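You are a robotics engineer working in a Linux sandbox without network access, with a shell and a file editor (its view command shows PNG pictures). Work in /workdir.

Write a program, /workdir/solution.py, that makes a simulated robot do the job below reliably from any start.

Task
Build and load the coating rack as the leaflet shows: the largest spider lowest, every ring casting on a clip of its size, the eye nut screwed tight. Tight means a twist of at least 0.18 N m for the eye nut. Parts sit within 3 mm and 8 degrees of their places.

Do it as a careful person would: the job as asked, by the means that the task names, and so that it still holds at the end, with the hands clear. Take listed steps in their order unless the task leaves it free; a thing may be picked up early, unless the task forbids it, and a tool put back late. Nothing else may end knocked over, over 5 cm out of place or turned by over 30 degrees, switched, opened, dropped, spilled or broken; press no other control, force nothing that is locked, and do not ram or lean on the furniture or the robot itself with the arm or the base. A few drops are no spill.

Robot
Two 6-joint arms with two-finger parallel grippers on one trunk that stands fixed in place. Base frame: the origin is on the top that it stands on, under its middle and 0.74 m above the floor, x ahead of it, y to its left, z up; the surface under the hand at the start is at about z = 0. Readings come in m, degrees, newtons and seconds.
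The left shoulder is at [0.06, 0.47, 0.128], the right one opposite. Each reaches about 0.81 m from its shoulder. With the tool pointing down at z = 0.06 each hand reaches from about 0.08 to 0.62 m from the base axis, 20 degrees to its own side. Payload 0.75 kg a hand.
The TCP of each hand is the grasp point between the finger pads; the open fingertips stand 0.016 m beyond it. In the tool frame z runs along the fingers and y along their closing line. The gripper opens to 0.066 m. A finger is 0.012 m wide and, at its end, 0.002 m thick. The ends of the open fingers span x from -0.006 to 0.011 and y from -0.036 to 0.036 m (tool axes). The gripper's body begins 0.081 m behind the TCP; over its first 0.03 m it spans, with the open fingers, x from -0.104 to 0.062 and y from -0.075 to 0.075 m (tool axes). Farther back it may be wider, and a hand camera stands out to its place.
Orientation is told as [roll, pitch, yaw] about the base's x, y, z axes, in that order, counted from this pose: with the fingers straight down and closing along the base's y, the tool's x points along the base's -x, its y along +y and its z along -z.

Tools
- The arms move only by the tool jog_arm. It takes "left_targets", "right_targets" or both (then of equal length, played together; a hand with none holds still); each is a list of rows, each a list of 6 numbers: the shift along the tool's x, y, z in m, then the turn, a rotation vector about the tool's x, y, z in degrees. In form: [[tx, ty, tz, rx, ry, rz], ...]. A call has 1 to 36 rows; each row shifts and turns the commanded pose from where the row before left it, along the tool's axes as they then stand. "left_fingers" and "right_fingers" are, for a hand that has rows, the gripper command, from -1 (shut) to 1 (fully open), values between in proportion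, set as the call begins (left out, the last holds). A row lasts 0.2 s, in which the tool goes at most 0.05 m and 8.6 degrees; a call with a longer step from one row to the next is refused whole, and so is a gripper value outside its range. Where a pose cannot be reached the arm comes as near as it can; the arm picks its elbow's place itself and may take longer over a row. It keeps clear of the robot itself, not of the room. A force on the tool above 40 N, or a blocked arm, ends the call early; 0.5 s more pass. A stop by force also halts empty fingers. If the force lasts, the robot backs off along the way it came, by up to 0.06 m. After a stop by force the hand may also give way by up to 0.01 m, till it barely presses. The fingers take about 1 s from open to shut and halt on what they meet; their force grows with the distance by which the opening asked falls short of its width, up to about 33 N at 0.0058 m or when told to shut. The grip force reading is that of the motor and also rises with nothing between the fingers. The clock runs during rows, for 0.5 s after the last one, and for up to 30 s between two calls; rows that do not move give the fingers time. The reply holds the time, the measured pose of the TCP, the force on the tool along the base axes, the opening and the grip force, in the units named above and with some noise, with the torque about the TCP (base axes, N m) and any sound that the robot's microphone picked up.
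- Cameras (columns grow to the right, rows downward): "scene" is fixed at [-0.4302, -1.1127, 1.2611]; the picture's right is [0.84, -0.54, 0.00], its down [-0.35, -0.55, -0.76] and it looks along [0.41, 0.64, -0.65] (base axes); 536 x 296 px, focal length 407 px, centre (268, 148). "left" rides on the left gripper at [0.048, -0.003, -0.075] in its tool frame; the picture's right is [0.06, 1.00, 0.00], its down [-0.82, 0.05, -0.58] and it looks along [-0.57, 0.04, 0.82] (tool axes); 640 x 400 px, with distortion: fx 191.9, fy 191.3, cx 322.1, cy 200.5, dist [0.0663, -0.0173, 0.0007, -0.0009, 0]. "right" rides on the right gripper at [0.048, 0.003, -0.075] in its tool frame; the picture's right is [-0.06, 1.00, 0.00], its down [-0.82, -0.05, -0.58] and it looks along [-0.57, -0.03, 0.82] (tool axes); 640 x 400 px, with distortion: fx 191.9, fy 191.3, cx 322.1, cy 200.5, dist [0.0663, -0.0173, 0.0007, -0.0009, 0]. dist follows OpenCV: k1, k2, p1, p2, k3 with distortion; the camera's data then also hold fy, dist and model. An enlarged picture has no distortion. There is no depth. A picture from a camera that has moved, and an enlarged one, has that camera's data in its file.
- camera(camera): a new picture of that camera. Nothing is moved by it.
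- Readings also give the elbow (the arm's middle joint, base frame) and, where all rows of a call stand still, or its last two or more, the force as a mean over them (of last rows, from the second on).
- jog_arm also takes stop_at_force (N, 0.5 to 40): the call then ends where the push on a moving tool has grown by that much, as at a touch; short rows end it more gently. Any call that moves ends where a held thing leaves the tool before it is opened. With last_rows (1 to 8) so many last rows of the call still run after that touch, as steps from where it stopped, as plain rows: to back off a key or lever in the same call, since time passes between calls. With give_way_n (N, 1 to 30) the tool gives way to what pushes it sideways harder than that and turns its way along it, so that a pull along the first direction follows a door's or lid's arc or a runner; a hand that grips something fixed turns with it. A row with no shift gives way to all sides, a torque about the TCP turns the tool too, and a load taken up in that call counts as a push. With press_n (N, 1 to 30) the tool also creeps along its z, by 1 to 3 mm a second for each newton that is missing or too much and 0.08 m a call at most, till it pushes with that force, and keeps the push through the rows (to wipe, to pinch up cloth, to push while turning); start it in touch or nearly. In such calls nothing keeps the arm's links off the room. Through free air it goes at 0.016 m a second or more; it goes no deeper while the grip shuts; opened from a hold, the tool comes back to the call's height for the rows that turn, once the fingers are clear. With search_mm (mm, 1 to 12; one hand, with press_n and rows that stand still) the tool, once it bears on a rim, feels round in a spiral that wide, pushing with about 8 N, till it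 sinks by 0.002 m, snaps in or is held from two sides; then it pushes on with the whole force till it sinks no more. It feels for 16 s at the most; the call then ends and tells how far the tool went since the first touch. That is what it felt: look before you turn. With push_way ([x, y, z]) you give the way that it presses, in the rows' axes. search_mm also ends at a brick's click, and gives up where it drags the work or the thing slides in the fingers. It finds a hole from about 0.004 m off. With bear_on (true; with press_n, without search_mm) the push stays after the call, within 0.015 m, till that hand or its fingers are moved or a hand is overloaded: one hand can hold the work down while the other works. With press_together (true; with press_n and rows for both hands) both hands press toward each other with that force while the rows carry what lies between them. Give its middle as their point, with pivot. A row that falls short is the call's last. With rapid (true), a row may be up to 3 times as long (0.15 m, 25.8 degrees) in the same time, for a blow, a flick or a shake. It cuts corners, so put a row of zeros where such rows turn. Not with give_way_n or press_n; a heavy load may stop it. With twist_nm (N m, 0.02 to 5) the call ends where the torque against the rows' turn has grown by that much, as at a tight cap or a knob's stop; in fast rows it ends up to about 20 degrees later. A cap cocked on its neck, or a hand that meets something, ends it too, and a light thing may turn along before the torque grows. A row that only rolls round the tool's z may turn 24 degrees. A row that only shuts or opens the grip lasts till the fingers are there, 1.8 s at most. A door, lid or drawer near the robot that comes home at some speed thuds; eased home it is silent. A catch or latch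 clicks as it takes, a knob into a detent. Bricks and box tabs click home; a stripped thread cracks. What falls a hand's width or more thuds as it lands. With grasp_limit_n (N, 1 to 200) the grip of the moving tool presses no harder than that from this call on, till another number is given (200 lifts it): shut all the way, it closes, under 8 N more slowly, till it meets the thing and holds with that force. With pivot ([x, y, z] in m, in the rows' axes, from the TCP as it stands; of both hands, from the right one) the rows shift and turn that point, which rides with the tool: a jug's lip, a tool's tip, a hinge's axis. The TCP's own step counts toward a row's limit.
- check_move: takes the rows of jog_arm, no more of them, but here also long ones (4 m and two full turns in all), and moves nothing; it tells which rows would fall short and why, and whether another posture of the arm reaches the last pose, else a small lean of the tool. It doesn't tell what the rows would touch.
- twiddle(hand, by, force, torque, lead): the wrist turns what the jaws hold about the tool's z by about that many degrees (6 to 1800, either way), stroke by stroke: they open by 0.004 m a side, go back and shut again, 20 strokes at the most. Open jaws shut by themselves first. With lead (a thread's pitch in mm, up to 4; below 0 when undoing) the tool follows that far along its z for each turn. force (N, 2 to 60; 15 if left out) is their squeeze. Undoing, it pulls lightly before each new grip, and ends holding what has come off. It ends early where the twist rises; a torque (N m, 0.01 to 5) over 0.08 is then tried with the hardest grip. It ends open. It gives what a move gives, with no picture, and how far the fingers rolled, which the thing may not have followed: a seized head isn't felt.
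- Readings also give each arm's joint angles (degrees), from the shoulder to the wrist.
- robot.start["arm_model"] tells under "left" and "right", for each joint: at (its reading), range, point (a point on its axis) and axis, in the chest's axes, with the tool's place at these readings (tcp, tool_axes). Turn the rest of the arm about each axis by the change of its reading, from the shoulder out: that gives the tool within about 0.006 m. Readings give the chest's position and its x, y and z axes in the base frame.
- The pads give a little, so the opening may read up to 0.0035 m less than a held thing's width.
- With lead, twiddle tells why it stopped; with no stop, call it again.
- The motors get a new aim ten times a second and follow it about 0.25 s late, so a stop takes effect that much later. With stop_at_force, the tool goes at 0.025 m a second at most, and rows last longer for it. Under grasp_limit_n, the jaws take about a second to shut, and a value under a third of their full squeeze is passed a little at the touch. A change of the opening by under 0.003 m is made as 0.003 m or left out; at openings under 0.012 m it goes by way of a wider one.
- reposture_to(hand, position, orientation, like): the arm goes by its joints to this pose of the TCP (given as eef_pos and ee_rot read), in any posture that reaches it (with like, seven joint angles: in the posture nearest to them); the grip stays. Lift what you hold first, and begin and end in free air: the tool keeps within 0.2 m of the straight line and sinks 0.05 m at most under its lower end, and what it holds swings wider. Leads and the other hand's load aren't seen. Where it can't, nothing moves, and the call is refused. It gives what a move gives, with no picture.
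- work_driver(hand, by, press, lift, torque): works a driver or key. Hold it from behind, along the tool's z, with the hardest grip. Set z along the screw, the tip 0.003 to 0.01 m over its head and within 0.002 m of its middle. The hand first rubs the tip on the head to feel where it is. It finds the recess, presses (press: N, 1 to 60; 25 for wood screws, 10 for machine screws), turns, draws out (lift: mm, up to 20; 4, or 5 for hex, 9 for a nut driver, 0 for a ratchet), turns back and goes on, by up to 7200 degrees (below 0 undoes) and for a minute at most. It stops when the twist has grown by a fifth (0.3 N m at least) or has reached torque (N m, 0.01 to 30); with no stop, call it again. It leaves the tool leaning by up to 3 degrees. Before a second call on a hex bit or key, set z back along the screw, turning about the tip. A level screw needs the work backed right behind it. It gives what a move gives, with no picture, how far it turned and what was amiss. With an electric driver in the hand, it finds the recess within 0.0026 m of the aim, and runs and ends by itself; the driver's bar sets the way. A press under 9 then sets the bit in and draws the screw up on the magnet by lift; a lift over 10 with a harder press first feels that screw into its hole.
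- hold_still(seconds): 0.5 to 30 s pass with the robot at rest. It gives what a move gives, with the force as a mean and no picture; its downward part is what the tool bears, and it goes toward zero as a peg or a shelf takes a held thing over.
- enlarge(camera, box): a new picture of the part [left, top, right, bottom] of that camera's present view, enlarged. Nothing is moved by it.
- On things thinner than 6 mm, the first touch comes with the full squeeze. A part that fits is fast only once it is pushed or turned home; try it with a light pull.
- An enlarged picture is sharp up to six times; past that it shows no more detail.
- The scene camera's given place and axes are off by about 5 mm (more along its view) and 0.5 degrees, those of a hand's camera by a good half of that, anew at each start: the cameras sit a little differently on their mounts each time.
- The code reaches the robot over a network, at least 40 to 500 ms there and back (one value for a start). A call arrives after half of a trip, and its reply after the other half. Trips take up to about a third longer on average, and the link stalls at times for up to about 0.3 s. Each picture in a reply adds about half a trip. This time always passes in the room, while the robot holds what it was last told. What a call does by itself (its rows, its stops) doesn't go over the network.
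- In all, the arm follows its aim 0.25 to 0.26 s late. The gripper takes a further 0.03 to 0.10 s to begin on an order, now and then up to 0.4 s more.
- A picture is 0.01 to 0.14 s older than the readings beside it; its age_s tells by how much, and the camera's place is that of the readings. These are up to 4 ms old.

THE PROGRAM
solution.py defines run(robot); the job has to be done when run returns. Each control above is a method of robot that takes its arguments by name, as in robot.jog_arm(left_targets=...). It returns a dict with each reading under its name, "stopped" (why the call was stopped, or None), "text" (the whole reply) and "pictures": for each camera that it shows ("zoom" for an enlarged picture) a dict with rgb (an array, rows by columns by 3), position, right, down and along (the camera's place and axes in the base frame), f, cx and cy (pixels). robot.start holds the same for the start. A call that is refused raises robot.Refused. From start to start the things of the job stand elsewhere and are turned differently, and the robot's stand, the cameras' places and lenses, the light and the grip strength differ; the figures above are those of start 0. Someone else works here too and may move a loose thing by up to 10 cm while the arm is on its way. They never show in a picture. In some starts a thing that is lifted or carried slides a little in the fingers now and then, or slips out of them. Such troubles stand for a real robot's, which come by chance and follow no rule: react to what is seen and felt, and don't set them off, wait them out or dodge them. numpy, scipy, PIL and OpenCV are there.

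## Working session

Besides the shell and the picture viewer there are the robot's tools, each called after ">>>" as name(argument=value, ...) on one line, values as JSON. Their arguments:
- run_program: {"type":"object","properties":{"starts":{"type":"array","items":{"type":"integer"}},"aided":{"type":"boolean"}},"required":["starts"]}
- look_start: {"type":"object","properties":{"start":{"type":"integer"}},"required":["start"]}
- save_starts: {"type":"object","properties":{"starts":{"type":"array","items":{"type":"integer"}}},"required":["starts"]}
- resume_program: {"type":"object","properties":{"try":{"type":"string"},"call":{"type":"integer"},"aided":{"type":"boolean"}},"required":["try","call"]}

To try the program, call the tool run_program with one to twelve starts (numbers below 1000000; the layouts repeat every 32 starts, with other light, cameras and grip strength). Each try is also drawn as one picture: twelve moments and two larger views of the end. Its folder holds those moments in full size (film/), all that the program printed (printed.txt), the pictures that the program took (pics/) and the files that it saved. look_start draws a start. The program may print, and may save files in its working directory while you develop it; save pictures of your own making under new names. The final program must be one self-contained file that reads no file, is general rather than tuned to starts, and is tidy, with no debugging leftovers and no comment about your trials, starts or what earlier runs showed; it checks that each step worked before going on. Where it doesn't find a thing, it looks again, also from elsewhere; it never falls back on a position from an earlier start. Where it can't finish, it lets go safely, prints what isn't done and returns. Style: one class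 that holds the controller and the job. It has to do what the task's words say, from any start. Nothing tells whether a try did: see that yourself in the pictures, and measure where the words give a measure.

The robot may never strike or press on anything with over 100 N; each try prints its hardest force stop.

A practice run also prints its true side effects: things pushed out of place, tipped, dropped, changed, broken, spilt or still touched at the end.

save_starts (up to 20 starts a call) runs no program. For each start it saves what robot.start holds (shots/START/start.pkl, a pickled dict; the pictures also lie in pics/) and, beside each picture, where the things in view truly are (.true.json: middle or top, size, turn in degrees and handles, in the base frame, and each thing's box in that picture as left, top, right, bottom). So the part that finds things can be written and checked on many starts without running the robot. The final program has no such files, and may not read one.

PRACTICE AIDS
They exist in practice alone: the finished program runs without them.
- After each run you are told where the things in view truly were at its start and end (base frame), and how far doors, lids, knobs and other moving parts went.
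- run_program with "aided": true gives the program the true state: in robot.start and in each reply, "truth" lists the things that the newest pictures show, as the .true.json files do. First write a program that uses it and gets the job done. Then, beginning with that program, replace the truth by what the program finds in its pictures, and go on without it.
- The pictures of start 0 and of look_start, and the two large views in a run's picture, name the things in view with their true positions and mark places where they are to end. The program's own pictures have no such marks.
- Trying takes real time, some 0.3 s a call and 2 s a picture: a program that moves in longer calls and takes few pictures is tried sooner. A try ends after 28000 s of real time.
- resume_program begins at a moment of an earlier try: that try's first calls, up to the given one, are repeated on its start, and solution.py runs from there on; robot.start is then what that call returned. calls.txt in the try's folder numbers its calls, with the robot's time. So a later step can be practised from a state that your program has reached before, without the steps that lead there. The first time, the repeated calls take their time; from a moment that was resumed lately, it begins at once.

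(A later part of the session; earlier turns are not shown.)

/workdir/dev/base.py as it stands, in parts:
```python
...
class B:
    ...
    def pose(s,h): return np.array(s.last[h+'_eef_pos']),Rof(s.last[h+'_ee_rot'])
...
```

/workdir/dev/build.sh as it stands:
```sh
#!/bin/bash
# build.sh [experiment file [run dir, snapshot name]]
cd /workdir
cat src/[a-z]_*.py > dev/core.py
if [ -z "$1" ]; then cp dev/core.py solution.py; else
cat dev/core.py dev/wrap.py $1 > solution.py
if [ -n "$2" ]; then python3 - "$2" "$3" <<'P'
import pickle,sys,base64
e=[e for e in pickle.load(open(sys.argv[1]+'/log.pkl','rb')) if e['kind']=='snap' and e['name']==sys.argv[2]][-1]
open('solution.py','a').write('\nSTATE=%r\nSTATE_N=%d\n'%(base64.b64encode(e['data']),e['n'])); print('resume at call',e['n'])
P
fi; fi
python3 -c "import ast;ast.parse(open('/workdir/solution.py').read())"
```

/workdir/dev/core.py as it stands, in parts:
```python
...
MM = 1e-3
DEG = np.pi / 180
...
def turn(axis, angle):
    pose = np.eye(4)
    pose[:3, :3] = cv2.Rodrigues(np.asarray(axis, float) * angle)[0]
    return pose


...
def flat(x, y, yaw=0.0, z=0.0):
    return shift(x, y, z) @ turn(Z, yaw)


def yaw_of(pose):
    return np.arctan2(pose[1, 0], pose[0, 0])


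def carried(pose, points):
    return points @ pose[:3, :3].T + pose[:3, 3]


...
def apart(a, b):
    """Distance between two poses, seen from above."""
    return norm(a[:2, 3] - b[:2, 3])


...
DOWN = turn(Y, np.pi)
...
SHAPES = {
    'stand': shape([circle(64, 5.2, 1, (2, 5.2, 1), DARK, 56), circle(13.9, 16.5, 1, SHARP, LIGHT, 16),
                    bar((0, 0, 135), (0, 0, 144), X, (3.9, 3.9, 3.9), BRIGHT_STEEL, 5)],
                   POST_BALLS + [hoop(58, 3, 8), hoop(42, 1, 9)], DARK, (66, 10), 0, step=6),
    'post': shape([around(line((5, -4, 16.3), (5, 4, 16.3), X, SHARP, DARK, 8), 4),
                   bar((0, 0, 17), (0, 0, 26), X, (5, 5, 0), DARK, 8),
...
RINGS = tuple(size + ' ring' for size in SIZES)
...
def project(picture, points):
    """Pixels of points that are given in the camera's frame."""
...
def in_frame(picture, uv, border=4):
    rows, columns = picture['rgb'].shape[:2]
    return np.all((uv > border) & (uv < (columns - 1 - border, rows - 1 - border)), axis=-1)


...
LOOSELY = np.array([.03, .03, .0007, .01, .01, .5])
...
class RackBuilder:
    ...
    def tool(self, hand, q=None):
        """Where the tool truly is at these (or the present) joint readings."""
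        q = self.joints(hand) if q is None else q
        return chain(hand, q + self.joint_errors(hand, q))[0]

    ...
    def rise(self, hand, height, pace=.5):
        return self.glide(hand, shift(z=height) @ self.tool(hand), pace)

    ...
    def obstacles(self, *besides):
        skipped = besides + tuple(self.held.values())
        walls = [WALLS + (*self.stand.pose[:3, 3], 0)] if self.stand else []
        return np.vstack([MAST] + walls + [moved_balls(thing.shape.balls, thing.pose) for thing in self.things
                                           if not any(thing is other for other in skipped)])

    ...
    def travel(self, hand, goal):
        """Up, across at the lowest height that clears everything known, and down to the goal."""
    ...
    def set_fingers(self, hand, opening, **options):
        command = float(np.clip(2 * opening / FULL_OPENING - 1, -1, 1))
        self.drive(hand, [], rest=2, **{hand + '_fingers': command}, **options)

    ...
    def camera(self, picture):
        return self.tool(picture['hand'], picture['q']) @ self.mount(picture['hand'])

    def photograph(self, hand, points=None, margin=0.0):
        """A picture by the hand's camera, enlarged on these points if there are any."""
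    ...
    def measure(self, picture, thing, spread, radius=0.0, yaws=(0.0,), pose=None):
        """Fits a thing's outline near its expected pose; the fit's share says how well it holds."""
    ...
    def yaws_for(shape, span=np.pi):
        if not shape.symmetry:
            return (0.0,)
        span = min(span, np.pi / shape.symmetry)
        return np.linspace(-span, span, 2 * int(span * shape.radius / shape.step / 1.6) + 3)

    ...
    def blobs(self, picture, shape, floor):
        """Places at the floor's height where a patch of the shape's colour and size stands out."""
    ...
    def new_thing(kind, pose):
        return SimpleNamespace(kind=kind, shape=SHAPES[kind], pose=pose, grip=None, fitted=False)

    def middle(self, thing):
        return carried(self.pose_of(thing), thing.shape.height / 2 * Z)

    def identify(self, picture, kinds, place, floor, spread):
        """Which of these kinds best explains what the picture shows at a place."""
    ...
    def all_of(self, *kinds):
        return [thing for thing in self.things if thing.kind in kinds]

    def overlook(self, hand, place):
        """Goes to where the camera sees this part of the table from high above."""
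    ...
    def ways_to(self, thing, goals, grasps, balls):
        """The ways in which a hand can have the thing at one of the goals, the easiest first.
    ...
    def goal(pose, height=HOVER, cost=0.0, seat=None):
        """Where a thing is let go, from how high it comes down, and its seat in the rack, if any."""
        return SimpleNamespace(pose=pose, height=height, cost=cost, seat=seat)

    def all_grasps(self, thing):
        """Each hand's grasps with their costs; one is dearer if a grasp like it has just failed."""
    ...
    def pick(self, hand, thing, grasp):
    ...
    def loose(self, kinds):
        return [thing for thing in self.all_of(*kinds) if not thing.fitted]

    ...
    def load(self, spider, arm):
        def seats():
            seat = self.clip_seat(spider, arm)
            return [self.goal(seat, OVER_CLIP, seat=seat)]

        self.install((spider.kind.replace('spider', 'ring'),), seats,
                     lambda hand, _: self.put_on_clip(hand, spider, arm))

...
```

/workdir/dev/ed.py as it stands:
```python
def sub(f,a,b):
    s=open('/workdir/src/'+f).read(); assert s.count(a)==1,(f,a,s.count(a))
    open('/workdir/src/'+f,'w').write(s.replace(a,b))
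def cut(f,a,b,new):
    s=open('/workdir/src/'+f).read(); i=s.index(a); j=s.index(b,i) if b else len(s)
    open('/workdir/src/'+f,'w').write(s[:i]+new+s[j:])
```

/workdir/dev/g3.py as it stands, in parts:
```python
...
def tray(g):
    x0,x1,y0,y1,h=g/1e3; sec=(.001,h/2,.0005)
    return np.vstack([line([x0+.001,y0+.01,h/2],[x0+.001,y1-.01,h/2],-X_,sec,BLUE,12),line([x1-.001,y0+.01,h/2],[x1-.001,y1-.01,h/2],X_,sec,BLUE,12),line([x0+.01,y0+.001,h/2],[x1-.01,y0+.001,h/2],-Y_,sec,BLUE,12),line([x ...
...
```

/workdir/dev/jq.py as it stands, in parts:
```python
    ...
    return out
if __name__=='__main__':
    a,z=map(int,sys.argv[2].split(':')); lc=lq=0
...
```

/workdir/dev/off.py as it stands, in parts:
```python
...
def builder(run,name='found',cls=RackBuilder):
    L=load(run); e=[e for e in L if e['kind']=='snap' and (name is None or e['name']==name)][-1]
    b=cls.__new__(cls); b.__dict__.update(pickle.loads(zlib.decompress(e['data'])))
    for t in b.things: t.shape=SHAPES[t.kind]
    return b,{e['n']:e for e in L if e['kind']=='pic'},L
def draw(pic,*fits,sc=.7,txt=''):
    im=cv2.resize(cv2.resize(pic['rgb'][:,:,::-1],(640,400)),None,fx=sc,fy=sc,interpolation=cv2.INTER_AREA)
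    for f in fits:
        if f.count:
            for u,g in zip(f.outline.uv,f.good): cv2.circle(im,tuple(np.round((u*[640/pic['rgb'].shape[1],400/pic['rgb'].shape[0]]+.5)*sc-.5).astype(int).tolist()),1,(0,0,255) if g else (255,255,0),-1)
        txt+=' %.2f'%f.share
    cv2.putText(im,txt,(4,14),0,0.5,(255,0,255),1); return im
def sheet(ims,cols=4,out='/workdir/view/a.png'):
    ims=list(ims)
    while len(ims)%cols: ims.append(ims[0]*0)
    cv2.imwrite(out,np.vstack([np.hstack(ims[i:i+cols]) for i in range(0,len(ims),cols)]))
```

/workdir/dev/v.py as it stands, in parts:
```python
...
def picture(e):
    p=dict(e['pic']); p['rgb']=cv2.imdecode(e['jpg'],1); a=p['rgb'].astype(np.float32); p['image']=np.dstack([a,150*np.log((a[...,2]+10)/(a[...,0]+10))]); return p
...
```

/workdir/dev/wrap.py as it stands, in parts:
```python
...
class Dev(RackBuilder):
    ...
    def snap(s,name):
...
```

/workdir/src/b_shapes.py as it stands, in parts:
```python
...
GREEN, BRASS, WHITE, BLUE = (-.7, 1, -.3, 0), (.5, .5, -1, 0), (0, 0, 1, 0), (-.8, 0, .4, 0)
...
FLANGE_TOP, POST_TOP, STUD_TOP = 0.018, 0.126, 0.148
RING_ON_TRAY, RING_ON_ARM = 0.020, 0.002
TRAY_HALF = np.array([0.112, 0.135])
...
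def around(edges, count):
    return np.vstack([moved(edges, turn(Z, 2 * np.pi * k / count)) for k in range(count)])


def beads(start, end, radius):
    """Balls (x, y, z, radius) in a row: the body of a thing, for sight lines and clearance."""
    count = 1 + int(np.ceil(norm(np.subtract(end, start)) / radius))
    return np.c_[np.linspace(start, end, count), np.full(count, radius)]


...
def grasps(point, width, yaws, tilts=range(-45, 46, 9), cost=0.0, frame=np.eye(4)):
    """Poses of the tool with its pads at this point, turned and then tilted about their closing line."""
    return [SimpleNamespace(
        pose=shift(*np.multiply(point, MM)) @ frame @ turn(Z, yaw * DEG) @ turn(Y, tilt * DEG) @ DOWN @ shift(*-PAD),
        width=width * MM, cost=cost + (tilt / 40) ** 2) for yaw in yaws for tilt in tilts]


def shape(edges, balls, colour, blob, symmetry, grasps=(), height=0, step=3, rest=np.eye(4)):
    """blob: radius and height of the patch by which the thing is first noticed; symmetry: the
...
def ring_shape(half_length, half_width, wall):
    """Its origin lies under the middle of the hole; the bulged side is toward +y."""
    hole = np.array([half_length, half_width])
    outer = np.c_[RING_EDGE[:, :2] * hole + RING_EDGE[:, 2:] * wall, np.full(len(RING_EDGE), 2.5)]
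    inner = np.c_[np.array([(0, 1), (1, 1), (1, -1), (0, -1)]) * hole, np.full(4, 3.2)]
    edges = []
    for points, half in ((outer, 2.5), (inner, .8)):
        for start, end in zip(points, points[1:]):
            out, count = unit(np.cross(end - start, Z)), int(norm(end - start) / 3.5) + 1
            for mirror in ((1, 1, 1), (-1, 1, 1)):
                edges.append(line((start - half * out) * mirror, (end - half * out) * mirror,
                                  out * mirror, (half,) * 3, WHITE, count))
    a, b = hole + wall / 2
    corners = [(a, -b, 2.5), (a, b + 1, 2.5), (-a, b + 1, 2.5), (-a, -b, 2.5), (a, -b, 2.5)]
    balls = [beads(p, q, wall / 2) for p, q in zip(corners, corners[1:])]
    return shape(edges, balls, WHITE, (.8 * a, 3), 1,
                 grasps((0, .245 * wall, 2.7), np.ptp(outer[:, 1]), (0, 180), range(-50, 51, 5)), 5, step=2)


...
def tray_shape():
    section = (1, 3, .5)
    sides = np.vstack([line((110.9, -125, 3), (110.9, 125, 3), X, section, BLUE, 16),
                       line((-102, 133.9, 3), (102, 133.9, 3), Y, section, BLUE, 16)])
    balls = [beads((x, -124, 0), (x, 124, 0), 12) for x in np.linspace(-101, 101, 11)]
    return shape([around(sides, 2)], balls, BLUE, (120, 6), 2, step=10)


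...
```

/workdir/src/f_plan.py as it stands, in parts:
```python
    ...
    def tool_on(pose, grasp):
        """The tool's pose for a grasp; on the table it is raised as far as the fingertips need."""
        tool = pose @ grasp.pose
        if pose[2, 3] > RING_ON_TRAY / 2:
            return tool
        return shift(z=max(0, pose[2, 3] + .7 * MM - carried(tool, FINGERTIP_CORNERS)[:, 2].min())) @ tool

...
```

View /workdir/view/a.png

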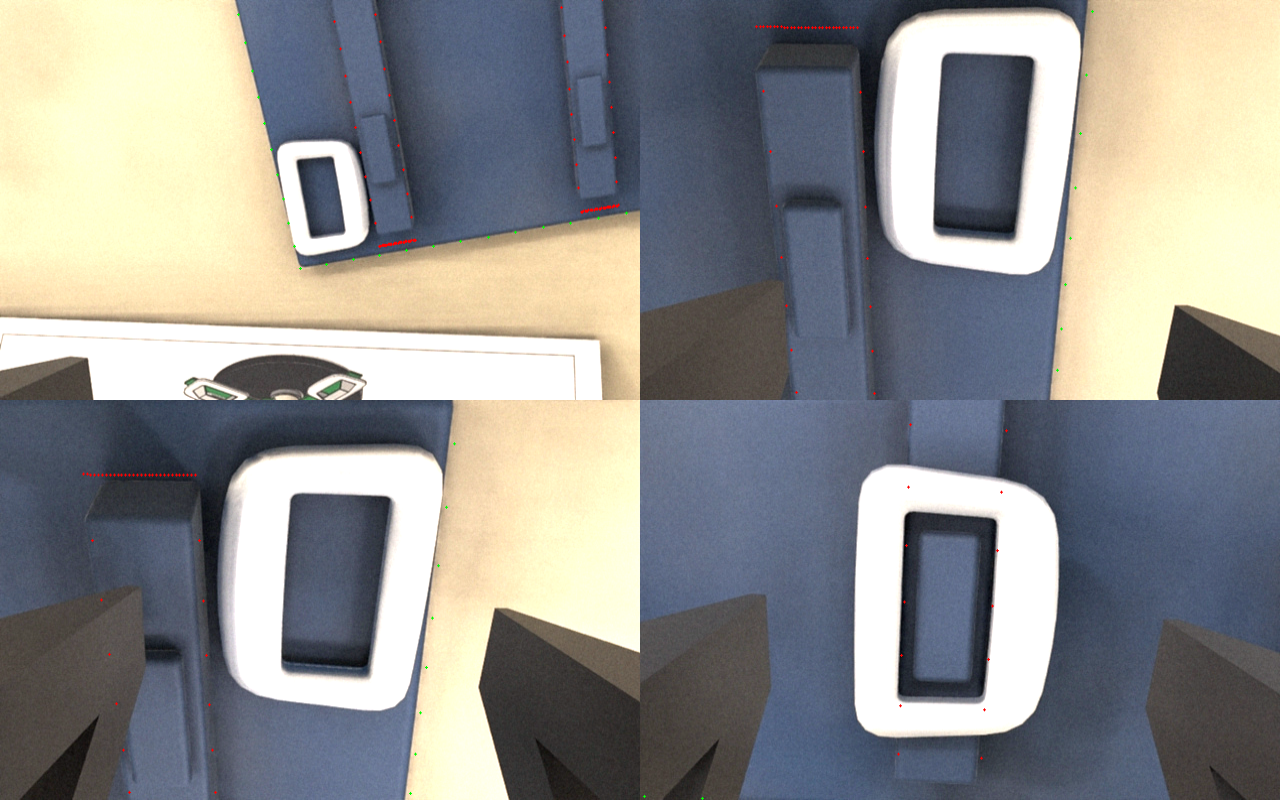

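```bash
cd /workdir/dev; cat wrap.py; cat tr.py; python - <<'E'
from off import *
for r in ('036_start20','036_start14','036_start16'):
    L=load(r); print(r,[(e['name'],e['n']) for e in L if e['kind']=='snap'])
E
```

```text
# ---- development wrapper
import pickle, time, traceback, base64, zlib
np.set_printoptions(precision=1,suppress=True,linewidth=170)
class Spy:
    def __init__(s,robot): s.r=robot; s.log=[]; s.n=0; s.start=robot.start; s.Refused=robot.Refused; s.truth=robot.start.get('truth')
    def __getattr__(s,name):
        f=getattr(s.r,name)
        def g(**kw):
            s.n+=1; r=f(**kw); s.truth=r.get('truth') or s.truth
            if name not in ('camera','enlarge'):
                s.log.append(dict(kind='call',n=s.n,name=name,kw=kw,r={k:v for k,v in r.items() if k not in('pictures','truth')}))
                if 'out of reach' in r['text']: print('  #',s.n,[l[50:160] for l in r['text'].split('\n') if 'out of reach' in l])
                if r.get('stopped') or 'icrophone' in r['text'] or 'sound' in r['text']: print('  #',s.n,name,'STOPPED' if r.get('stopped') else '',r.get('stopped'),[l for l in r['text'].split('\n') if 'sound' in l or 'icrophone' in l])
            return r
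        return g
def tw(T): return to_twist(T)*[1e3,1e3,1e3,57.3,57.3,57.3]
class Dev(RackBuilder):
    def photograph(s,hand,*a,**k):
        p=super().photograph(hand,*a,**k); p['n']=s.robot.n
        s.robot.log.append(dict(kind='pic',n=p['n'],pic={k:v for k,v in p.items() if k not in('image','rgb')},jpg=cv2.imencode('.jpg',p['rgb'],[1,97,cv2.IMWRITE_JPEG_SAMPLING_FACTOR,cv2.IMWRITE_JPEG_SAMPLING_FACTOR_444])[1],cam=s.camera(p),truth=s.robot.truth)); return p
    def measure(s,picture,thing,*a,**k):
        before=s.pose_of(thing); f=super().measure(picture,thing,*a,**k)
        s.robot.log.append(dict(kind='fit',n=picture['n'],what=thing.kind,before=before,pose=f.pose,share=f.share,count=f.count,uv=(f.outline.uv*(max(1,picture["f"]*NUT_PIXEL/norm(s.camera(picture)[:3,3]-f.pose[:3,3])) if thing.kind in NUTS else 1)).astype("f2") if f.count else None,good=f.good if f.count else None))
        return f
    def settle(s,hand,goal,*a,**k):
        n=s.robot.n; ok=super().settle(hand,goal,*a,**k)
        s.robot.log.append(dict(kind='settle',n=s.robot.n,calls=s.robot.n-n,ok=ok,err=tw(inv(goal)@s.tool(hand)))); return ok
    def plan(s,*a,**k):
        w=super().plan(*a,**k); P=w.goal.pose@w.grasp.pose
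        s.note('plan',thing=w.thing.kind,hand=w.hand,cost=w.cost,tilt=np.arccos(min(1,-P[2,2]))/DEG,at=w.thing.pose,goal=w.goal)
        print('%s%s '%(''.join(x[0] for x in w.thing.kind.split()).upper(),'' if w.goal.seat is not None else '>'),end='')
        return w
    def plan_aside(s,kinds):
        w=super().plan_aside(kinds)
        if w: s.note('plan',thing=w.thing.kind,hand=w.hand,cost=w.cost,tilt=0,at=w.thing.pose,goal=w.goal); print('%d aside:%s '%(s.robot.n,w.thing.kind),end='')
        return w
    def note(s,what,**k): s.robot.log.append(dict(kind='note',n=s.robot.n,what=what,**k))
    def confirm(s,hand,thing,seen,others):
        s.note('confirm',thing=thing.kind,off=None if seen is None else tw(inv(thing.pose)@seen))
        if seen is None: print(' [%d unseen %s]'%(s.robot.n,thing.kind))
        super().confirm(hand,thing,seen,others)
    def check_grip(s,hand):
        t=s.held[hand]; g=t.grip; super().check_grip(hand); d=tw(t.grip@inv(g)); s.note('grip',thing=t.kind,off=d)
        if norm(d[:3])>5 or norm(d[3:])>9: print(' [%d grip %s]'%(s.robot.n,d))
    def move_rack(s,mark,seen):
        a=s.stand.pose; super().move_rack(mark,seen); d=tw(inv(a)@s.stand.pose); s.note('rack',off=d)
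        if norm(d[:3])>5 or abs(d[5])>3: print(' [%d rack %s]'%(s.robot.n,d))
    def find_rack(s,hand): print(' [%d find rack]'%s.robot.n); super().find_rack(hand)
    def put_away(s,hand): print(' [%d put away]'%s.robot.n); super().put_away(hand)
    tq=[]
    def stroke(s,hand,running,step):
        s.tq=[]; r=super().stroke(hand,running,step); s.note('stroke',tq=s.tq)
        print('|',end='')
        if r or max(s.tq,default=0)>.15: print(' '.join('%.0f'%(x*100) for x in s.tq[-8:]),'base %.2f'%np.median(running))
        return r
    def roll(s,*a): r=super().roll(*a); s.tq.append(r); return r
    def survey(s): super().survey(); s.snap('found')
    def install(s,kinds,*a):
        s.snap('%d'%sum(t.fitted for t in s.things)); return super().install(kinds,*a)
    def snap(s,name):
        d={k:v for k,v in s.__dict__.items() if k not in('robot','reply','lens')}
        d['reply']={k:v for k,v in s.reply.items() if k not in('pictures','truth')}
        d['lens']={h:dict(p,rgb=None) for h,p in s.lens.items()}
        for _,_,_,f in s.sightings: f.outline=f.good=None
        sh=[t.shape for t in s.things]
        for t in s.things: t.shape=None
        s.robot.log.append(dict(kind='snap',n=s.robot.n,name=name,data=zlib.compress(pickle.dumps(d))))
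        for t,x in zip(s.things,sh): t.shape=x
    def restore(s,data):
        s.__dict__.update(pickle.loads(zlib.decompress(base64.b64decode(data))))
        for t in s.things: t.shape=SHAPES[t.kind]
        for p in s.lens.values(): p['rgb']=np.zeros((400,640,3),'u1')
        s.__dict__.setdefault('nut_tight',False); s.__dict__.setdefault('failed_ways',[]); s.__dict__.setdefault('last_seen',np.zeros(2))
        if not hasattr(s,'reply'): s.reply=s.robot.r.start if 'left_eef_pos' in s.robot.r.start else s.robot.hold_still(seconds=.5)
    def show(s):
        for h in HANDS: e=s.errors[h]; print(h,'off',e[:6]/DEG,'sag',e[6:12],'mount',e[12:]*[1e3,1e3,1e3,57,57,57])
        print('; '.join('%s %s %.0f'%(t.kind,(s.middle(t)*1e3).round().astype(int),yaw_of(t.pose)/DEG) for t in s.things if 'ring' not in t.kind), ''.join(t.kind[0] for t in s.things if 'ring' in t.kind))
def run(robot):
    t=time.process_time()
    if 'STATE' in globals():
        b=Dev.__new__(Dev); b.robot=Spy(robot); b.robot.n=STATE_N; b.restore(STATE)
    else: b=Dev(Spy(robot))
    try: experiment(b)
    except Exception: traceback.print_exc(file=__import__('sys').stdout)
    print('cpu',round(time.process_time()-t),'calls',b.robot.n)
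    pickle.dump(b.robot.log,open('log.pkl','wb'))
"""tr.py run a:b name : truth of a thing over the pictures"""
from off import *
L=load(sys.argv[1]); a,b=map(int,sys.argv[2].split(':')); last=None
for e in L:
    if e['kind']=='pic' and a<=e['n']<=b and e['truth']:
        s=[(t['name'],t.get('centre'),t['yaw'],t['tilt']) for t in e['truth'] if any(k in t['name'] for k in sys.argv[3:])]
        if s!=last: print(e['n'],s)
        last=s
036_start20 [('found', 109), ('0', 109), ('1', 139), ('2', 165), ('3', 192), ('4', 215), ('5', 236), ('6', 278), ('7', 310), ('8', 340), ('9', 363), ('10', 389), ('11', 412), ('12', 433), ('13', 456), ('14', 486), ('15', 511), ('16', 561), ('17', 588)]
036_start14 [('found', 100), ('0', 100), ('1', 132), ('2', 158), ('3', 180), ('4', 252), ('5', 293), ('6', 312), ('7', 343), ('8', 372), ('9', 445), ('10', 469), ('11', 488), ('12', 530), ('13', 560), ('14', 590), ('15', 614), ('16', 639), ('17', 665)]
036_start16 [('found', 101), ('0', 101), ('1', 147), ('2', 176), ('3', 200), ('4', 221), ('5', 242), ('6', 264), ('7', 312), ('8', 361), ('9', 385), ('10', 405), ('11', 425), ('12', 448), ('13', 493), ('14', 522), ('15', 545), ('16', 565), ('17', 591), ('18', 619), ('19', 664)]
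```

```bash
cd /workdir/dev; cat > drop1.py <<'E'
def experiment(b):
    rng=np.random.default_rng(5); tray=b.all_of('tray')[0]
    rings=sorted(b.loose(RINGS),key=lambda t:carried(inv(tray.pose),t.pose[:3,3])[1])
    spots=[(-.07,-.09),(0.0,-.11),(.07,-.08),(-.07,-.025),(0.0,-.04),(.07,-.01),(-.06,.04),(.01,.02),(.07,.05)]
    for k,t in enumerate(rings[:9]):
        w=b.ways_to(t,[b.goal(t.pose)],b.all_grasps(t),b.obstacles(t))
        if not w: continue
        w=w[0]
        try:
            b.pick(w.hand,t,w.grasp)
            p=carried(tray.pose,np.r_[spots[k],rng.uniform(.06,.16)])
            b.travel(w.hand,flat(p[0],p[1],yaw_of(b.tool(w.hand)@DOWN)+rng.uniform(-1,1),p[2])@turn(Y,rng.uniform(-.4,.4))@DOWN)
            b.held[w.hand]=None; b.set_fingers(w.hand,.06); b.things=[o for o in b.things if o is not t]
        except RuntimeError as e: print(e); b.held[w.hand]=None; b.set_fingers(w.hand,.06); b.rise(w.hand,.04)
    b.snap('dropped')
    for off in ((0,0),(-.05,-.1)):
        b.overlook('left',tray.pose[:2,3]+off); b.photograph('left')
        for x in (-.06,.06):
            for y in (-.07,.05): b.photograph('left',carried(tray.pose,np.array([(x-.05,y-.07,0),(x+.05,y+.07,0)])))
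    for t in b.robot.truth: print(t['name'],t.get('centre'),t['yaw'],t['tilt'])
E
./build.sh dev/drop1.py runs/036_start20 found
```

```text
resume at call 109
```

>>> resume_program(try="036_start20", call=109, aided=true)

```text
start 20: the program ran to its end; ended at 388 s after 115 calls; force stops 0; side effects: none; picture: runs/037_start20/film.png
truly, at the start (base frame, m): spacer middle [0.399, -0.343, 0.008], turned -92.0 degrees; large spider middle [0.28, -0.23, 0.01], turned -49.0 degrees; large ring casting middle [0.245, 0.395, 0.023], turned 13.0 degrees; large ring casting middle [0.26, 0.331, 0.023], turned 13.0 degrees; large ring casting middle [0.274, 0.266, 0.023], turned 13.0 degrees; large ring casting middle [0.289, 0.202, 0.023], turned 13.0 degrees; spacer middle [0.462, -0.408, 0.008], turned -107.0 degrees; medium spider middle [0.27, -0.395, 0.01], turned -45.0 degrees; medium ring casting middle [0.321, 0.412, 0.023], turned 13.0 degrees; medium ring casting middle [0.336, 0.348, 0.023], turned 13.0 degrees; medium ring casting middle [0.35, 0.283, 0.023], turned 13.0 degrees; medium ring casting middle [0.365, 0.219, 0.023], turned 13.0 degrees; spacer middle [0.459, -0.454, 0.008], turned 178.0 degrees; small spider middle [0.445, -0.205, 0.01], turned -45.0 degrees; small ring casting middle [0.388, 0.427, 0.023], turned 13.0 degrees; small ring casting middle [0.402, 0.362, 0.023], turned 13.0 degrees
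truly, at the end (base frame, m): spacer middle [0.399, -0.343, 0.008], turned -92.0 degrees; large spider middle [0.28, -0.23, 0.01], turned -49.0 degrees; large ring casting middle [0.245, 0.395, 0.023], turned 13.0 degrees; large ring casting middle [0.26, 0.331, 0.023], turned 13.0 degrees; large ring casting middle [0.272, 0.275, 0.02], turned 15.0 degrees; large ring casting middle [0.263, 0.295, 0.017], turned -68.0 degrees; spacer middle [0.462, -0.408, 0.008], turned -107.0 degrees; medium spider middle [0.27, -0.395, 0.01], turned -45.0 degrees; medium ring casting middle [0.321, 0.412, 0.023], turned 13.0 degrees; medium ring casting middle [0.333, 0.316, 0.011], turned 105.0 degrees; medium ring casting middle [0.392, 0.318, 0.011], turned 21.0 degrees; medium ring casting middle [0.367, 0.186, 0.011], turned 67.0 degrees; spacer middle [0.459, -0.454, 0.008], turned 178.0 degrees; small spider middle [0.445, -0.205, 0.01], turned -45.0 degrees; small ring casting middle [0.388, 0.427, 0.023], turned 13.0 degrees; small ring casting middle [0.268, 0.339, 0.028], turned -3.0 degrees
the large ring is not where it was
the fingers do not get down round the large ring
spacer [0.399, -0.343, 0.008] -92.0 0
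large spider [0.28, -0.23, 0.01] -49.0 0
large ring casting [0.245, 0.395, 0.023] 13.0 0
large ring casting [0.26, 0.331, 0.023] 13.0 0
large ring casting [0.272, 0.275, 0.02] 15.0 34
large ring casting [0.263, 0.295, 0.017] -68.0 166
spacer [0.462, -0.408, 0.008] -107.0 0
medium spider [0.27, -0.395, 0.01] -45.0 0
medium ring casting [0.321, 0.412, 0.023] 13.0 0
medium ring casting [0.333, 0.316, 0.011] 105.0 180
medium ring casting [0.392, 0.318, 0.011] 21.0 180
medium ring casting [0.367, 0.186, 0.011] 67.0 0
spacer [0.459, -0.454, 0.008] 178.0 0
small spider [0.445, -0.205, 0.01] -45.0 0
small ring casting [0.388, 0.427, 0.023] 13.0 0
small ring casting [0.268, 0.339, 0.028] -3.0 0
cpu 2 calls 224
```

```bash
cd /workdir/dev; python tr.py 036_start14 400:445 "medium ring" | cut -c1-300 | tail -4; python - <<'E'
from off import *
b,P,L=builder('037_start20',None)
ns=sorted(P)[-10:]; print(ns)
sheet([cv2.resize(picture(P[n])['rgb'][:,:,::-1],(640,400)) for n in ns[:1]+ns[1:5]+ns[7:8]],2)
E
```

```text
414 [('medium ring casting', [0.288, 0.302, 0.023], -8.0, 0), ('medium ring casting', [0.279, 0.237, 0.023], -8.0, 0), ('medium ring casting', [0.182, -0.336, 0.003], -173.0, 180), ('medium ring casting', [0.261, 0.106, 0.023], -8.0, 0)]
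437 [('medium ring casting', [0.288, 0.302, 0.023], -8.0, 0), ('medium ring casting', [0.279, 0.237, 0.023], -8.0, 0), ('medium ring casting', [0.182, -0.338, 0.037], -173.0, 180), ('medium ring casting', [0.261, 0.106, 0.023], -8.0, 0)]
439 [('medium ring casting', [0.288, 0.302, 0.023], -8.0, 0), ('medium ring casting', [0.279, 0.237, 0.023], -8.0, 0), ('medium ring casting', [0.354, -0.082, 0.104], 135.0, 179), ('medium ring casting', [0.261, 0.106, 0.023], -8.0, 0)]
445 [('medium ring casting', [0.288, 0.302, 0.023], -8.0, 0), ('medium ring casting', [0.279, 0.237, 0.023], -8.0, 0), ('medium ring casting', [0.354, -0.082, 0.075], 135.0, 180), ('medium ring casting', [0.261, 0.106, 0.023], -8.0, 0)]
[214, 215, 216, 217, 218, 220, 221, 222, 223, 224]
```

View /workdir/view/a.png

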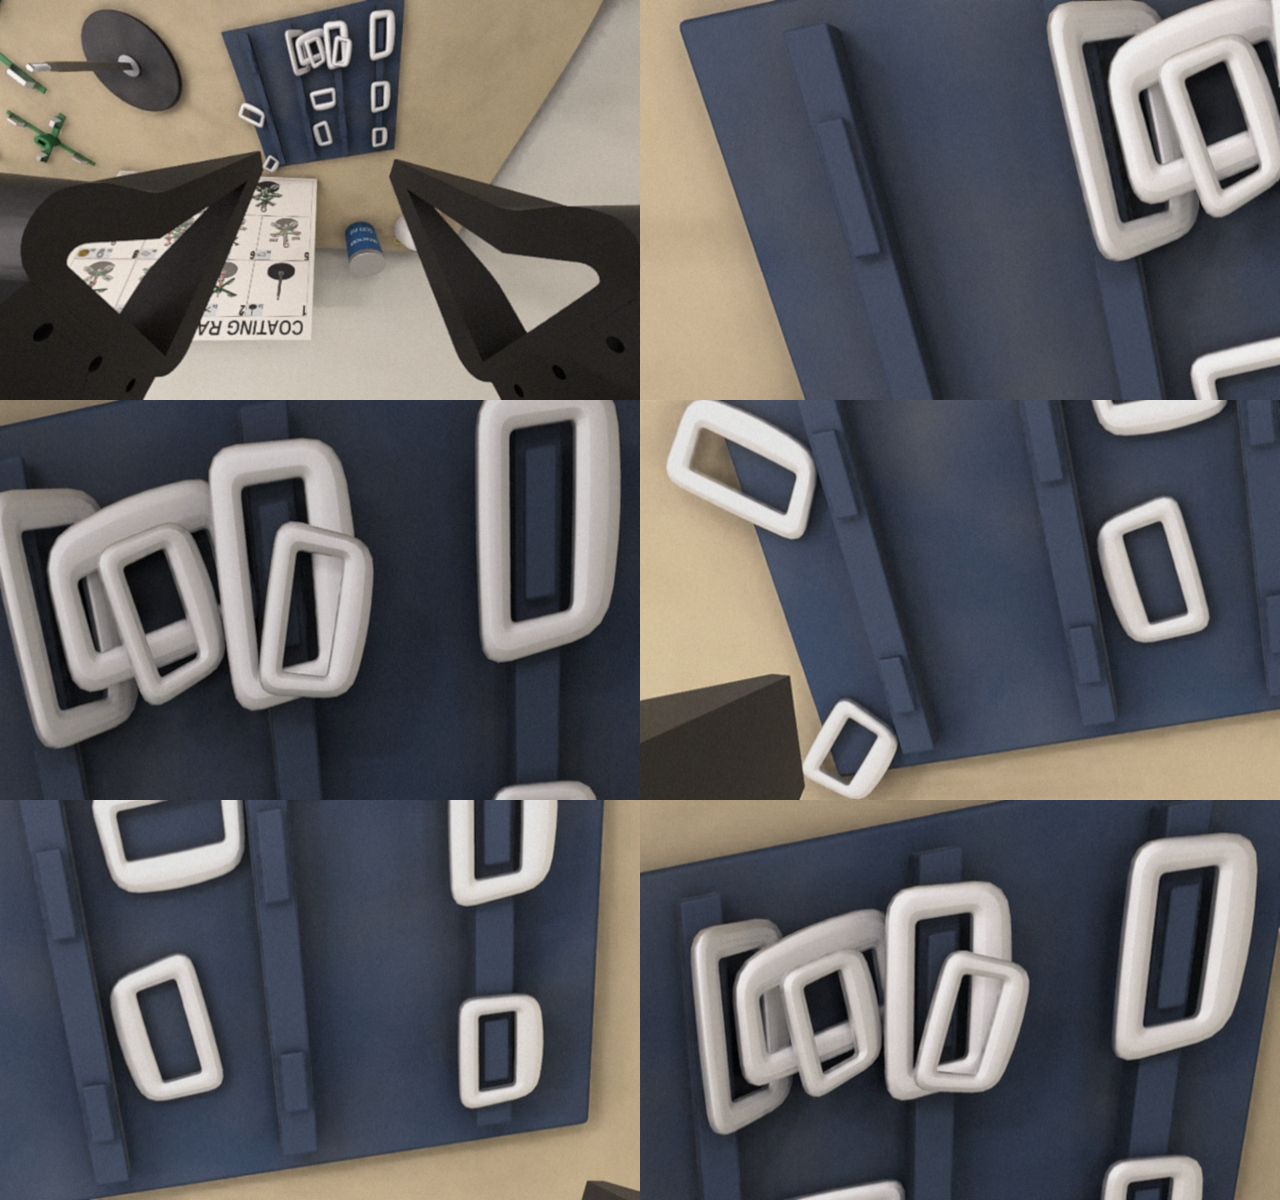

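```bash
cd /workdir/dev; cp -r ../src src_ctx7; cat > e1.py <<'E'
from ed import *
sub('b_shapes.py',"RING_ON_TRAY, RING_ON_ARM = 0.020, 0.002","TRAY_FLOOR, RING_ON_TRAY, RING_ON_ARM = 0.008, 0.020, 0.002")
sub('b_shapes.py',"""    return shape(edges, balls, WHITE, (.8 * a, 3), 1,
                 grasps((0, .245 * wall, 2.7), np.ptp(outer[:, 1]), (0, 180), range(-50, 51, 5)), 5, step=2)
""","""    by_sides = grasps((0, .245 * wall, 2.7), np.ptp(outer[:, 1]), (0, 180), range(-50, 51, 5))
    by_ends = grasps((0, 0, 2.7), 2 * (half_length + wall), (90, 270), range(-40, 41, 10), 3)
    return shape(edges, balls, WHITE, (.8 * a, 3), 1, by_sides + by_ends, 5, step=2)
""")
sub('b_shapes.py',"""    balls = [beads((x, -124, 0), (x, 124, 0), 12) for x in np.linspace(-101, 101, 11)]
    return shape([around(sides, 2)], balls, BLUE""","""    floor = [beads((x, -127, -8), (x, 127, -8), 12) for x in np.linspace(-104, 104, 11)]
    ribs = [beads((-95, y, 14.5), (95, y, 14.5), 6.5) for y in (-99, -33, 33, 99)]
    return shape([around(sides, 2)], floor + ribs, BLUE""")
sub('f_plan.py',"""on the table it is raised as far as the fingertips need.\"\"\"
        tool = pose @ grasp.pose
        if pose[2, 3] > RING_ON_TRAY / 2:""","""on a floor it is raised as far as the fingertips need.\"\"\"
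        tool = pose @ grasp.pose
        if pose[2, 3] > TRAY_FLOOR + 4 * MM:""")
E
python e1.py; ./build.sh; cat > w8.py <<'E'
from off import *
import time
def lean_fit(b,pic,kinds,thing,sp=np.array([.01,.01,.008,.25,.25,.3]),tilt=25):
    out=[]
    mid=b.middle(thing); sight=mid-b.camera(pic)[:3,3]
    for kind in kinds:
      for z in (.012,):
        m=mid+sight*(z-mid[2])/sight[2]
        for flip in (0,np.pi):
          for ax,an in [(X,0)]+[(turn(Z,k*np.pi/2)[:3,0],tilt*DEG) for k in range(4)]:
            t=b.new_thing(kind,flat(m[0],m[1],yaw_of(thing.pose)+flip,m[2])@turn(ax,an))
            f=b.measure(pic,t,sp,.004,b.yaws_for(t.shape,.2))
            out.append((f.share*min(1,f.count/len(t.shape.edges)/.55),kind,f))
    return sorted(out,key=lambda o:-o[0])
if __name__=='__main__':
  b,P,L=builder('037_start20',None)
  truth={}
  for n in P:
    if n>=214:
      for t in P[n]['truth']:
        if 'ring' in t['name']: truth[tuple(t['centre'])]=t
  b.things=[t for t in b.things if t.kind not in RINGS]
  ims=[]
  for c,t in truth.items():
    kind=t['name'].replace(' casting','')
    for n in (215,216,217,218,221,222,223,224):
        pic=picture(P[n]); c=np.array(c)
        uv=project(pic,carried(inv(b.camera(pic)),c[None]))
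        if not in_frame(pic,uv,75)[0]: continue
        sight=c-b.camera(pic)[:3,3]; place=c+sight*(.023-c[2])/sight[2]
        sh,th=b.identify(pic,RINGS,place,RING_ON_TRAY,LOOSELY)
        t0=time.time(); o=lean_fit(b,pic,RINGS,th); f=o[0][2]
        print(n,kind,(c*1e3).round(),t['yaw'],t['tilt'],'| flat %.2f %s |'%(sh,th.kind[0]),' '.join('%.2f%s/%.0f'%(x[0],x[1][0],np.arccos(x[2].pose[2,2])/DEG) for x in o[:3]),((carried(f.pose,.0025*Z)-c)*1e3).round(1),'yaw %.0f'%(yaw_of(f.pose)/DEG),'%.1fs'%(time.time()-t0))
E
python w8.py
```

```text
216 large ring [245. 395.  23.] 13.0 0 | flat 0.99 l | 0.99l/2 0.91l/2 0.85l/1 [-3.5  1.7 -3.4] yaw 13 0.4s
222 large ring [245. 395.  23.] 13.0 0 | flat 1.00 l | 0.99l/2 0.99l/2 0.81l/23 [-2.9  2.1 -4. ] yaw 13 0.4s
216 large ring [260. 331.  23.] 13.0 0 | flat 0.94 l | 0.92l/4 0.92l/3 0.75l/17 [-3.6  0.7 -1.8] yaw 12 0.4s
222 large ring [260. 331.  23.] 13.0 0 | flat 0.91 l | 0.83l/2 0.83l/2 0.82l/2 [-3.   1.7 -5.3] yaw 12 0.4s
215 large ring [272. 275.  20.] 15.0 34 | flat 0.53 m | 0.80l/31 0.71l/21 0.69m/30 [-3.6  0.9 -3.5] yaw 13 0.4s
221 large ring [272. 275.  20.] 15.0 34 | flat 0.58 l | 0.69l/32 0.65s/39 0.64m/21 [-2.8  0.8 -1.2] yaw 15 0.4s
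222 large ring [272. 275.  20.] 15.0 34 | flat 0.57 l | 0.70s/38 0.69l/30 0.69m/22 [-5.1  9.7 -5.4] yaw 24 0.4s
215 large ring [263. 295.  17.] -68.0 166 | flat 0.76 s | 0.85s/15 0.82s/10 0.81s/9 [3.  6.6 1.5] yaw 26 0.4s
216 large ring [263. 295.  17.] -68.0 166 | flat 0.83 s | 0.83s/5 0.83s/14 0.78s/2 [ 2.7  6.4 -2.4] yaw 27 0.4s
221 large ring [263. 295.  17.] -68.0 166 | flat 0.83 s | 0.87s/8 0.85s/40 0.83s/12 [ 3.7  8.5 -5.9] yaw 25 0.4s
222 large ring [263. 295.  17.] -68.0 166 | flat 0.78 s | 0.87s/12 0.83s/39 0.83s/13 [ 3.8  7.5 -0.4] yaw 26 0.4s
224 medium ring [333. 316.  11.] 105.0 180 | flat 0.65 m | 1.00m/2 0.91m/7 0.89m/6 [-5.1  2.  -1.2] yaw -76 0.4s
217 medium ring [392. 318.  11.] 21.0 180 | flat 0.68 m | 1.00m/3 1.00m/3 0.99m/4 [-4.4  4.   1.7] yaw -159 0.4s
218 medium ring [392. 318.  11.] 21.0 180 | flat 0.68 m | 1.00m/3 0.99m/4 0.99m/4 [-4.3  4.   1.5] yaw -159 0.4s
223 medium ring [392. 318.  11.] 21.0 180 | flat 0.70 m | 0.95m/3 0.95m/3 0.95m/3 [-4.5  2.9  1.7] yaw -159 0.4s
224 medium ring [392. 318.  11.] 21.0 180 | flat 0.70 m | 0.95m/3 0.95m/3 0.95m/4 [-4.4  2.9  1.5] yaw -159 0.4s
217 medium ring [367. 186.  11.] 67.0 0 | flat 0.62 m | 0.97m/0 0.97m/1 0.95m/1 [-1.5  2.  -2.2] yaw 67 0.4s
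223 medium ring [367. 186.  11.] 67.0 0 | flat 0.60 m | 1.00m/1 1.00m/2 0.99m/35 [-0.8  1.8 -3.1] yaw 67 0.4s
218 small ring [388. 427.  23.] 13.0 0 | flat 0.83 s | 0.93s/6 0.93s/7 0.93s/6 [-4.9 -0.1  4.1] yaw 14 0.4s
224 small ring [388. 427.  23.] 13.0 0 | flat 0.51 s | 0.56s/5 0.53s/7 0.53s/12 [-1.7  4.  -6.1] yaw 15 0.4s
216 small ring [268. 339.  28.] -3.0 0 | flat 0.94 l | 0.92l/4 0.92l/3 0.75l/17 [-11.6  -7.3  -6.8] yaw 12 0.4s
222 small ring [268. 339.  28.] -3.0 0 | flat 0.90 l | 0.83l/2 0.83l/2 0.82l/2 [-11.   -6.3 -10.3] yaw 12 0.4s
```

```bash
cd /workdir/dev; cat > w9.py <<'E'
from off import *
FREE=np.array([.01,.01,.008,.25,.25,.3])
rows=[]
for run in ('036_start20','036_start17','036_start14','036_start19','036_start22'):
    b,P,L=builder(run,'found')
    fits=[e for e in L if e['kind']=='fit' and 'ring' in e['what'] and e['n']>b_n] if 0 else [e for e in L if e['kind']=='fit' and 'ring' in e['what'] and e['n']>130 and e['pose'][2,3]<.024 and e['share']>.62]
    allr=b.things; b.things=[]
    for e in fits:
        pic=picture(P[e['n']])
        d=norm(b.camera(pic)[:3,3]-e['pose'][:3,3])
        if d>.16: continue
        t=b.new_thing(e['what'],e['before'])
        f=b.measure(pic,t,FREE,.006,b.yaws_for(t.shape,.12))
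        z0=20 if e['pose'][2,3]>.014 else 0
        rows.append((e['share'],f.share,e['pose'][2,3]*1e3-z0,f.pose[2,3]*1e3-z0,np.arccos(min(1,e['pose'][2,2]))/DEG,np.arccos(min(1,f.pose[2,2]))/DEG,apart(f.pose,e['pose'])*1e3,d*1e3))
        if run=='036_start20' and e['n'] in (536,538): print(e['n'],np.array(rows[-1]))
rows=np.array(rows); print(len(rows)); 
for p in (0,2,10,50,90,98,100): print(p,np.percentile(rows,p,axis=0))
E
python w9.py
```

```text
536 [  0.87   1.    13.01  12.17   0.08   4.95   0.09 136.43]
538 [  1.     1.    11.04  11.05   0.1    3.15   0.23 110.78]
138
0 [  0.73   0.87  -3.06  -2.44   0.01   1.08   0.01 104.75]
2 [  0.89   0.9   -2.44  -1.49   0.03   1.68   0.02 105.78]
10 [  0.97   0.93  -1.62  -0.52   0.09   3.02   0.08 108.03]
50 [  0.99   1.    -0.21   1.09   0.21   4.03   0.2  120.44]
90 [  1.     1.     1.76   3.08   0.59   6.8    0.57 138.51]
98 [  1.     1.     2.62   4.04   0.82   9.25   0.82 140.95]
100 [  1.     1.    13.01  12.17   0.94  10.95   2.03 142.83]
```

```bash
cd /workdir/dev; cat > w10.py <<'E'
from w8 import *
b,P,L=builder('037_start20',None)
b.things=[t for t in b.things if t.kind not in RINGS]
ims=[]
for n,cs in ((214,(215,216)),(220,(221,222))):
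    pic=picture(P[n]); places=b.blobs(pic,SHAPES['small ring'],RING_ON_TRAY); print((places[:9]*1e3).round()[:,:2].tolist())
    for place in places[:9]:
        if norm(place[:2]-(.265,.32))>.05: continue
        sh,th=b.identify(pic,('small ring',),place,RING_ON_TRAY,LOOSELY); print((place*1e3).round(),'%.2f'%sh,(b.middle(th)*1e3).round(),round(yaw_of(th.pose)/DEG),end=' | ')
        close=picture(P[cs[1]])
        sh,th=b.identify(close,('small ring',),b.middle(th),RING_ON_TRAY,LOOSELY); print('%.2f'%sh,(b.middle(th)*1e3).round(),round(yaw_of(th.pose)/DEG),end=' | ')
        o=lean_fit(b,close,('small ring',),th); f=o[0][2]; print('%.2f'%o[0][0],(f.pose[:3,3]*1e3).round()); ims.append(draw(close,f))
sheet(ims,3)
E
python w10.py
```

```text
[]
[]Traceback (most recent call last):
  File "/workdir/dev/w10.py", line 13, in <module>
    sheet(ims,3)
    ~~~~~^^^^^^^
  File "/workdir/dev/off.py", line 22, in sheet
    cv2.imwrite(out,np.vstack([np.hstack(ims[i:i+cols]) for i in range(0,len(ims),cols)]))
                    ~~~~~~~~~^^^^^^^^^^^^^^^^^^^^^^^^^^^^^^^^^^^^^^^^^^^^^^^^^^^^^^^^^^^^
    return _nx.concatenate(arrs, 0, dtype=dtype, casting=casting)
           ~~~~~~~~~~~~~~~^^^^^^^^^^^^^^^^^^^^^^^^^^^^^^^^^^^^^^^
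ValueError: need at least one array to concatenate
```

View /workdir/view/a.png

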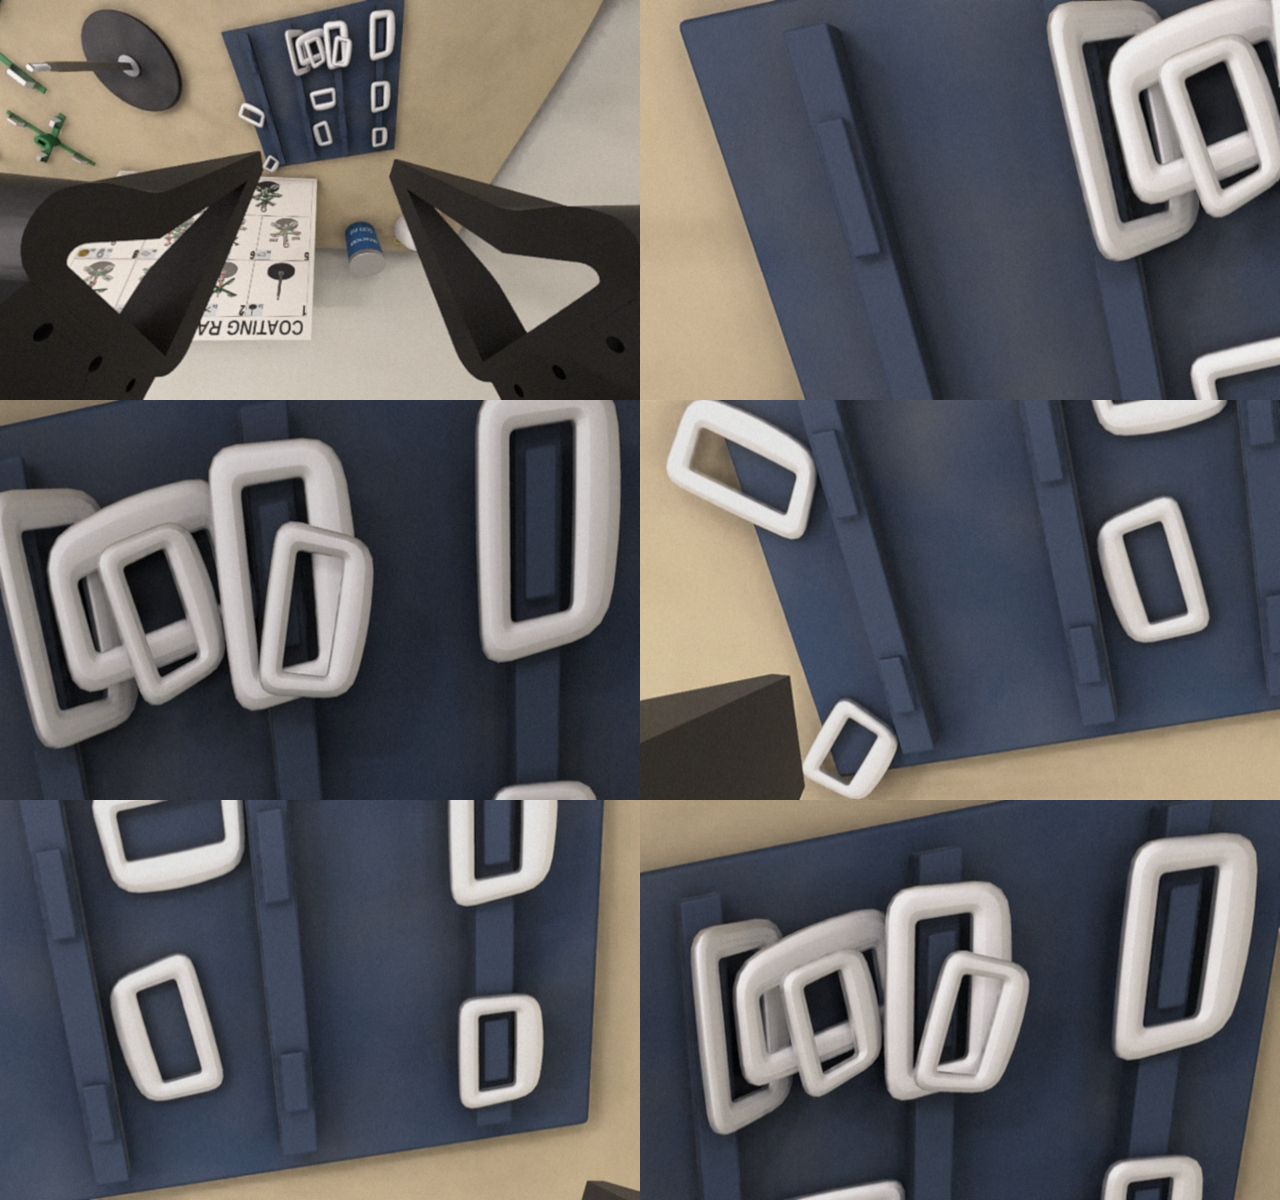

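```bash
cd /workdir/dev; sed -i "s/^ims=\[\]/ims=[]; b.things+=builder('036_start20','found')[0].all_of('tray')/" w10.py; python w10.py
```

```text
[[268.0, 342.0], [264.0, 272.0], [326.0, 326.0], [360.0, 200.0], [450.0, 218.0], [378.0, 428.0], [306.0, 406.0], [396.0, 326.0], [374.0, 318.0]]
[268. 342.  23.] 0.70 [263. 340.  23.] -1 | 0.65 [263. 341.  23.] -1 | 0.83 [265. 339.  38.]
[264. 272.  23.] 0.22 [271. 278.  22.] 105 | 0.32 [279. 282.  22.] -64 | 0.55 [282. 279.   5.]
[[362.0, 198.0], [330.0, 310.0], [270.0, 344.0], [448.0, 214.0], [262.0, 274.0], [378.0, 426.0], [244.0, 330.0], [372.0, 314.0], [394.0, 322.0]]
[270. 344.  23.] 0.82 [265. 342.  23.] -4 | 0.82 [265. 341.  23.] -2 | 0.83 [264. 341.  22.]
[262. 274.  23.] 0.22 [264. 287.  22.] -172 | 0.45 [259. 298.  23.] 21 | 0.60 [258. 300.   6.]
[244. 330.  23.] 0.24 [249. 324.  23.] 176 | 0.40 [242. 330.  22.] -83 | 0.67 [242. 330.   6.]
```

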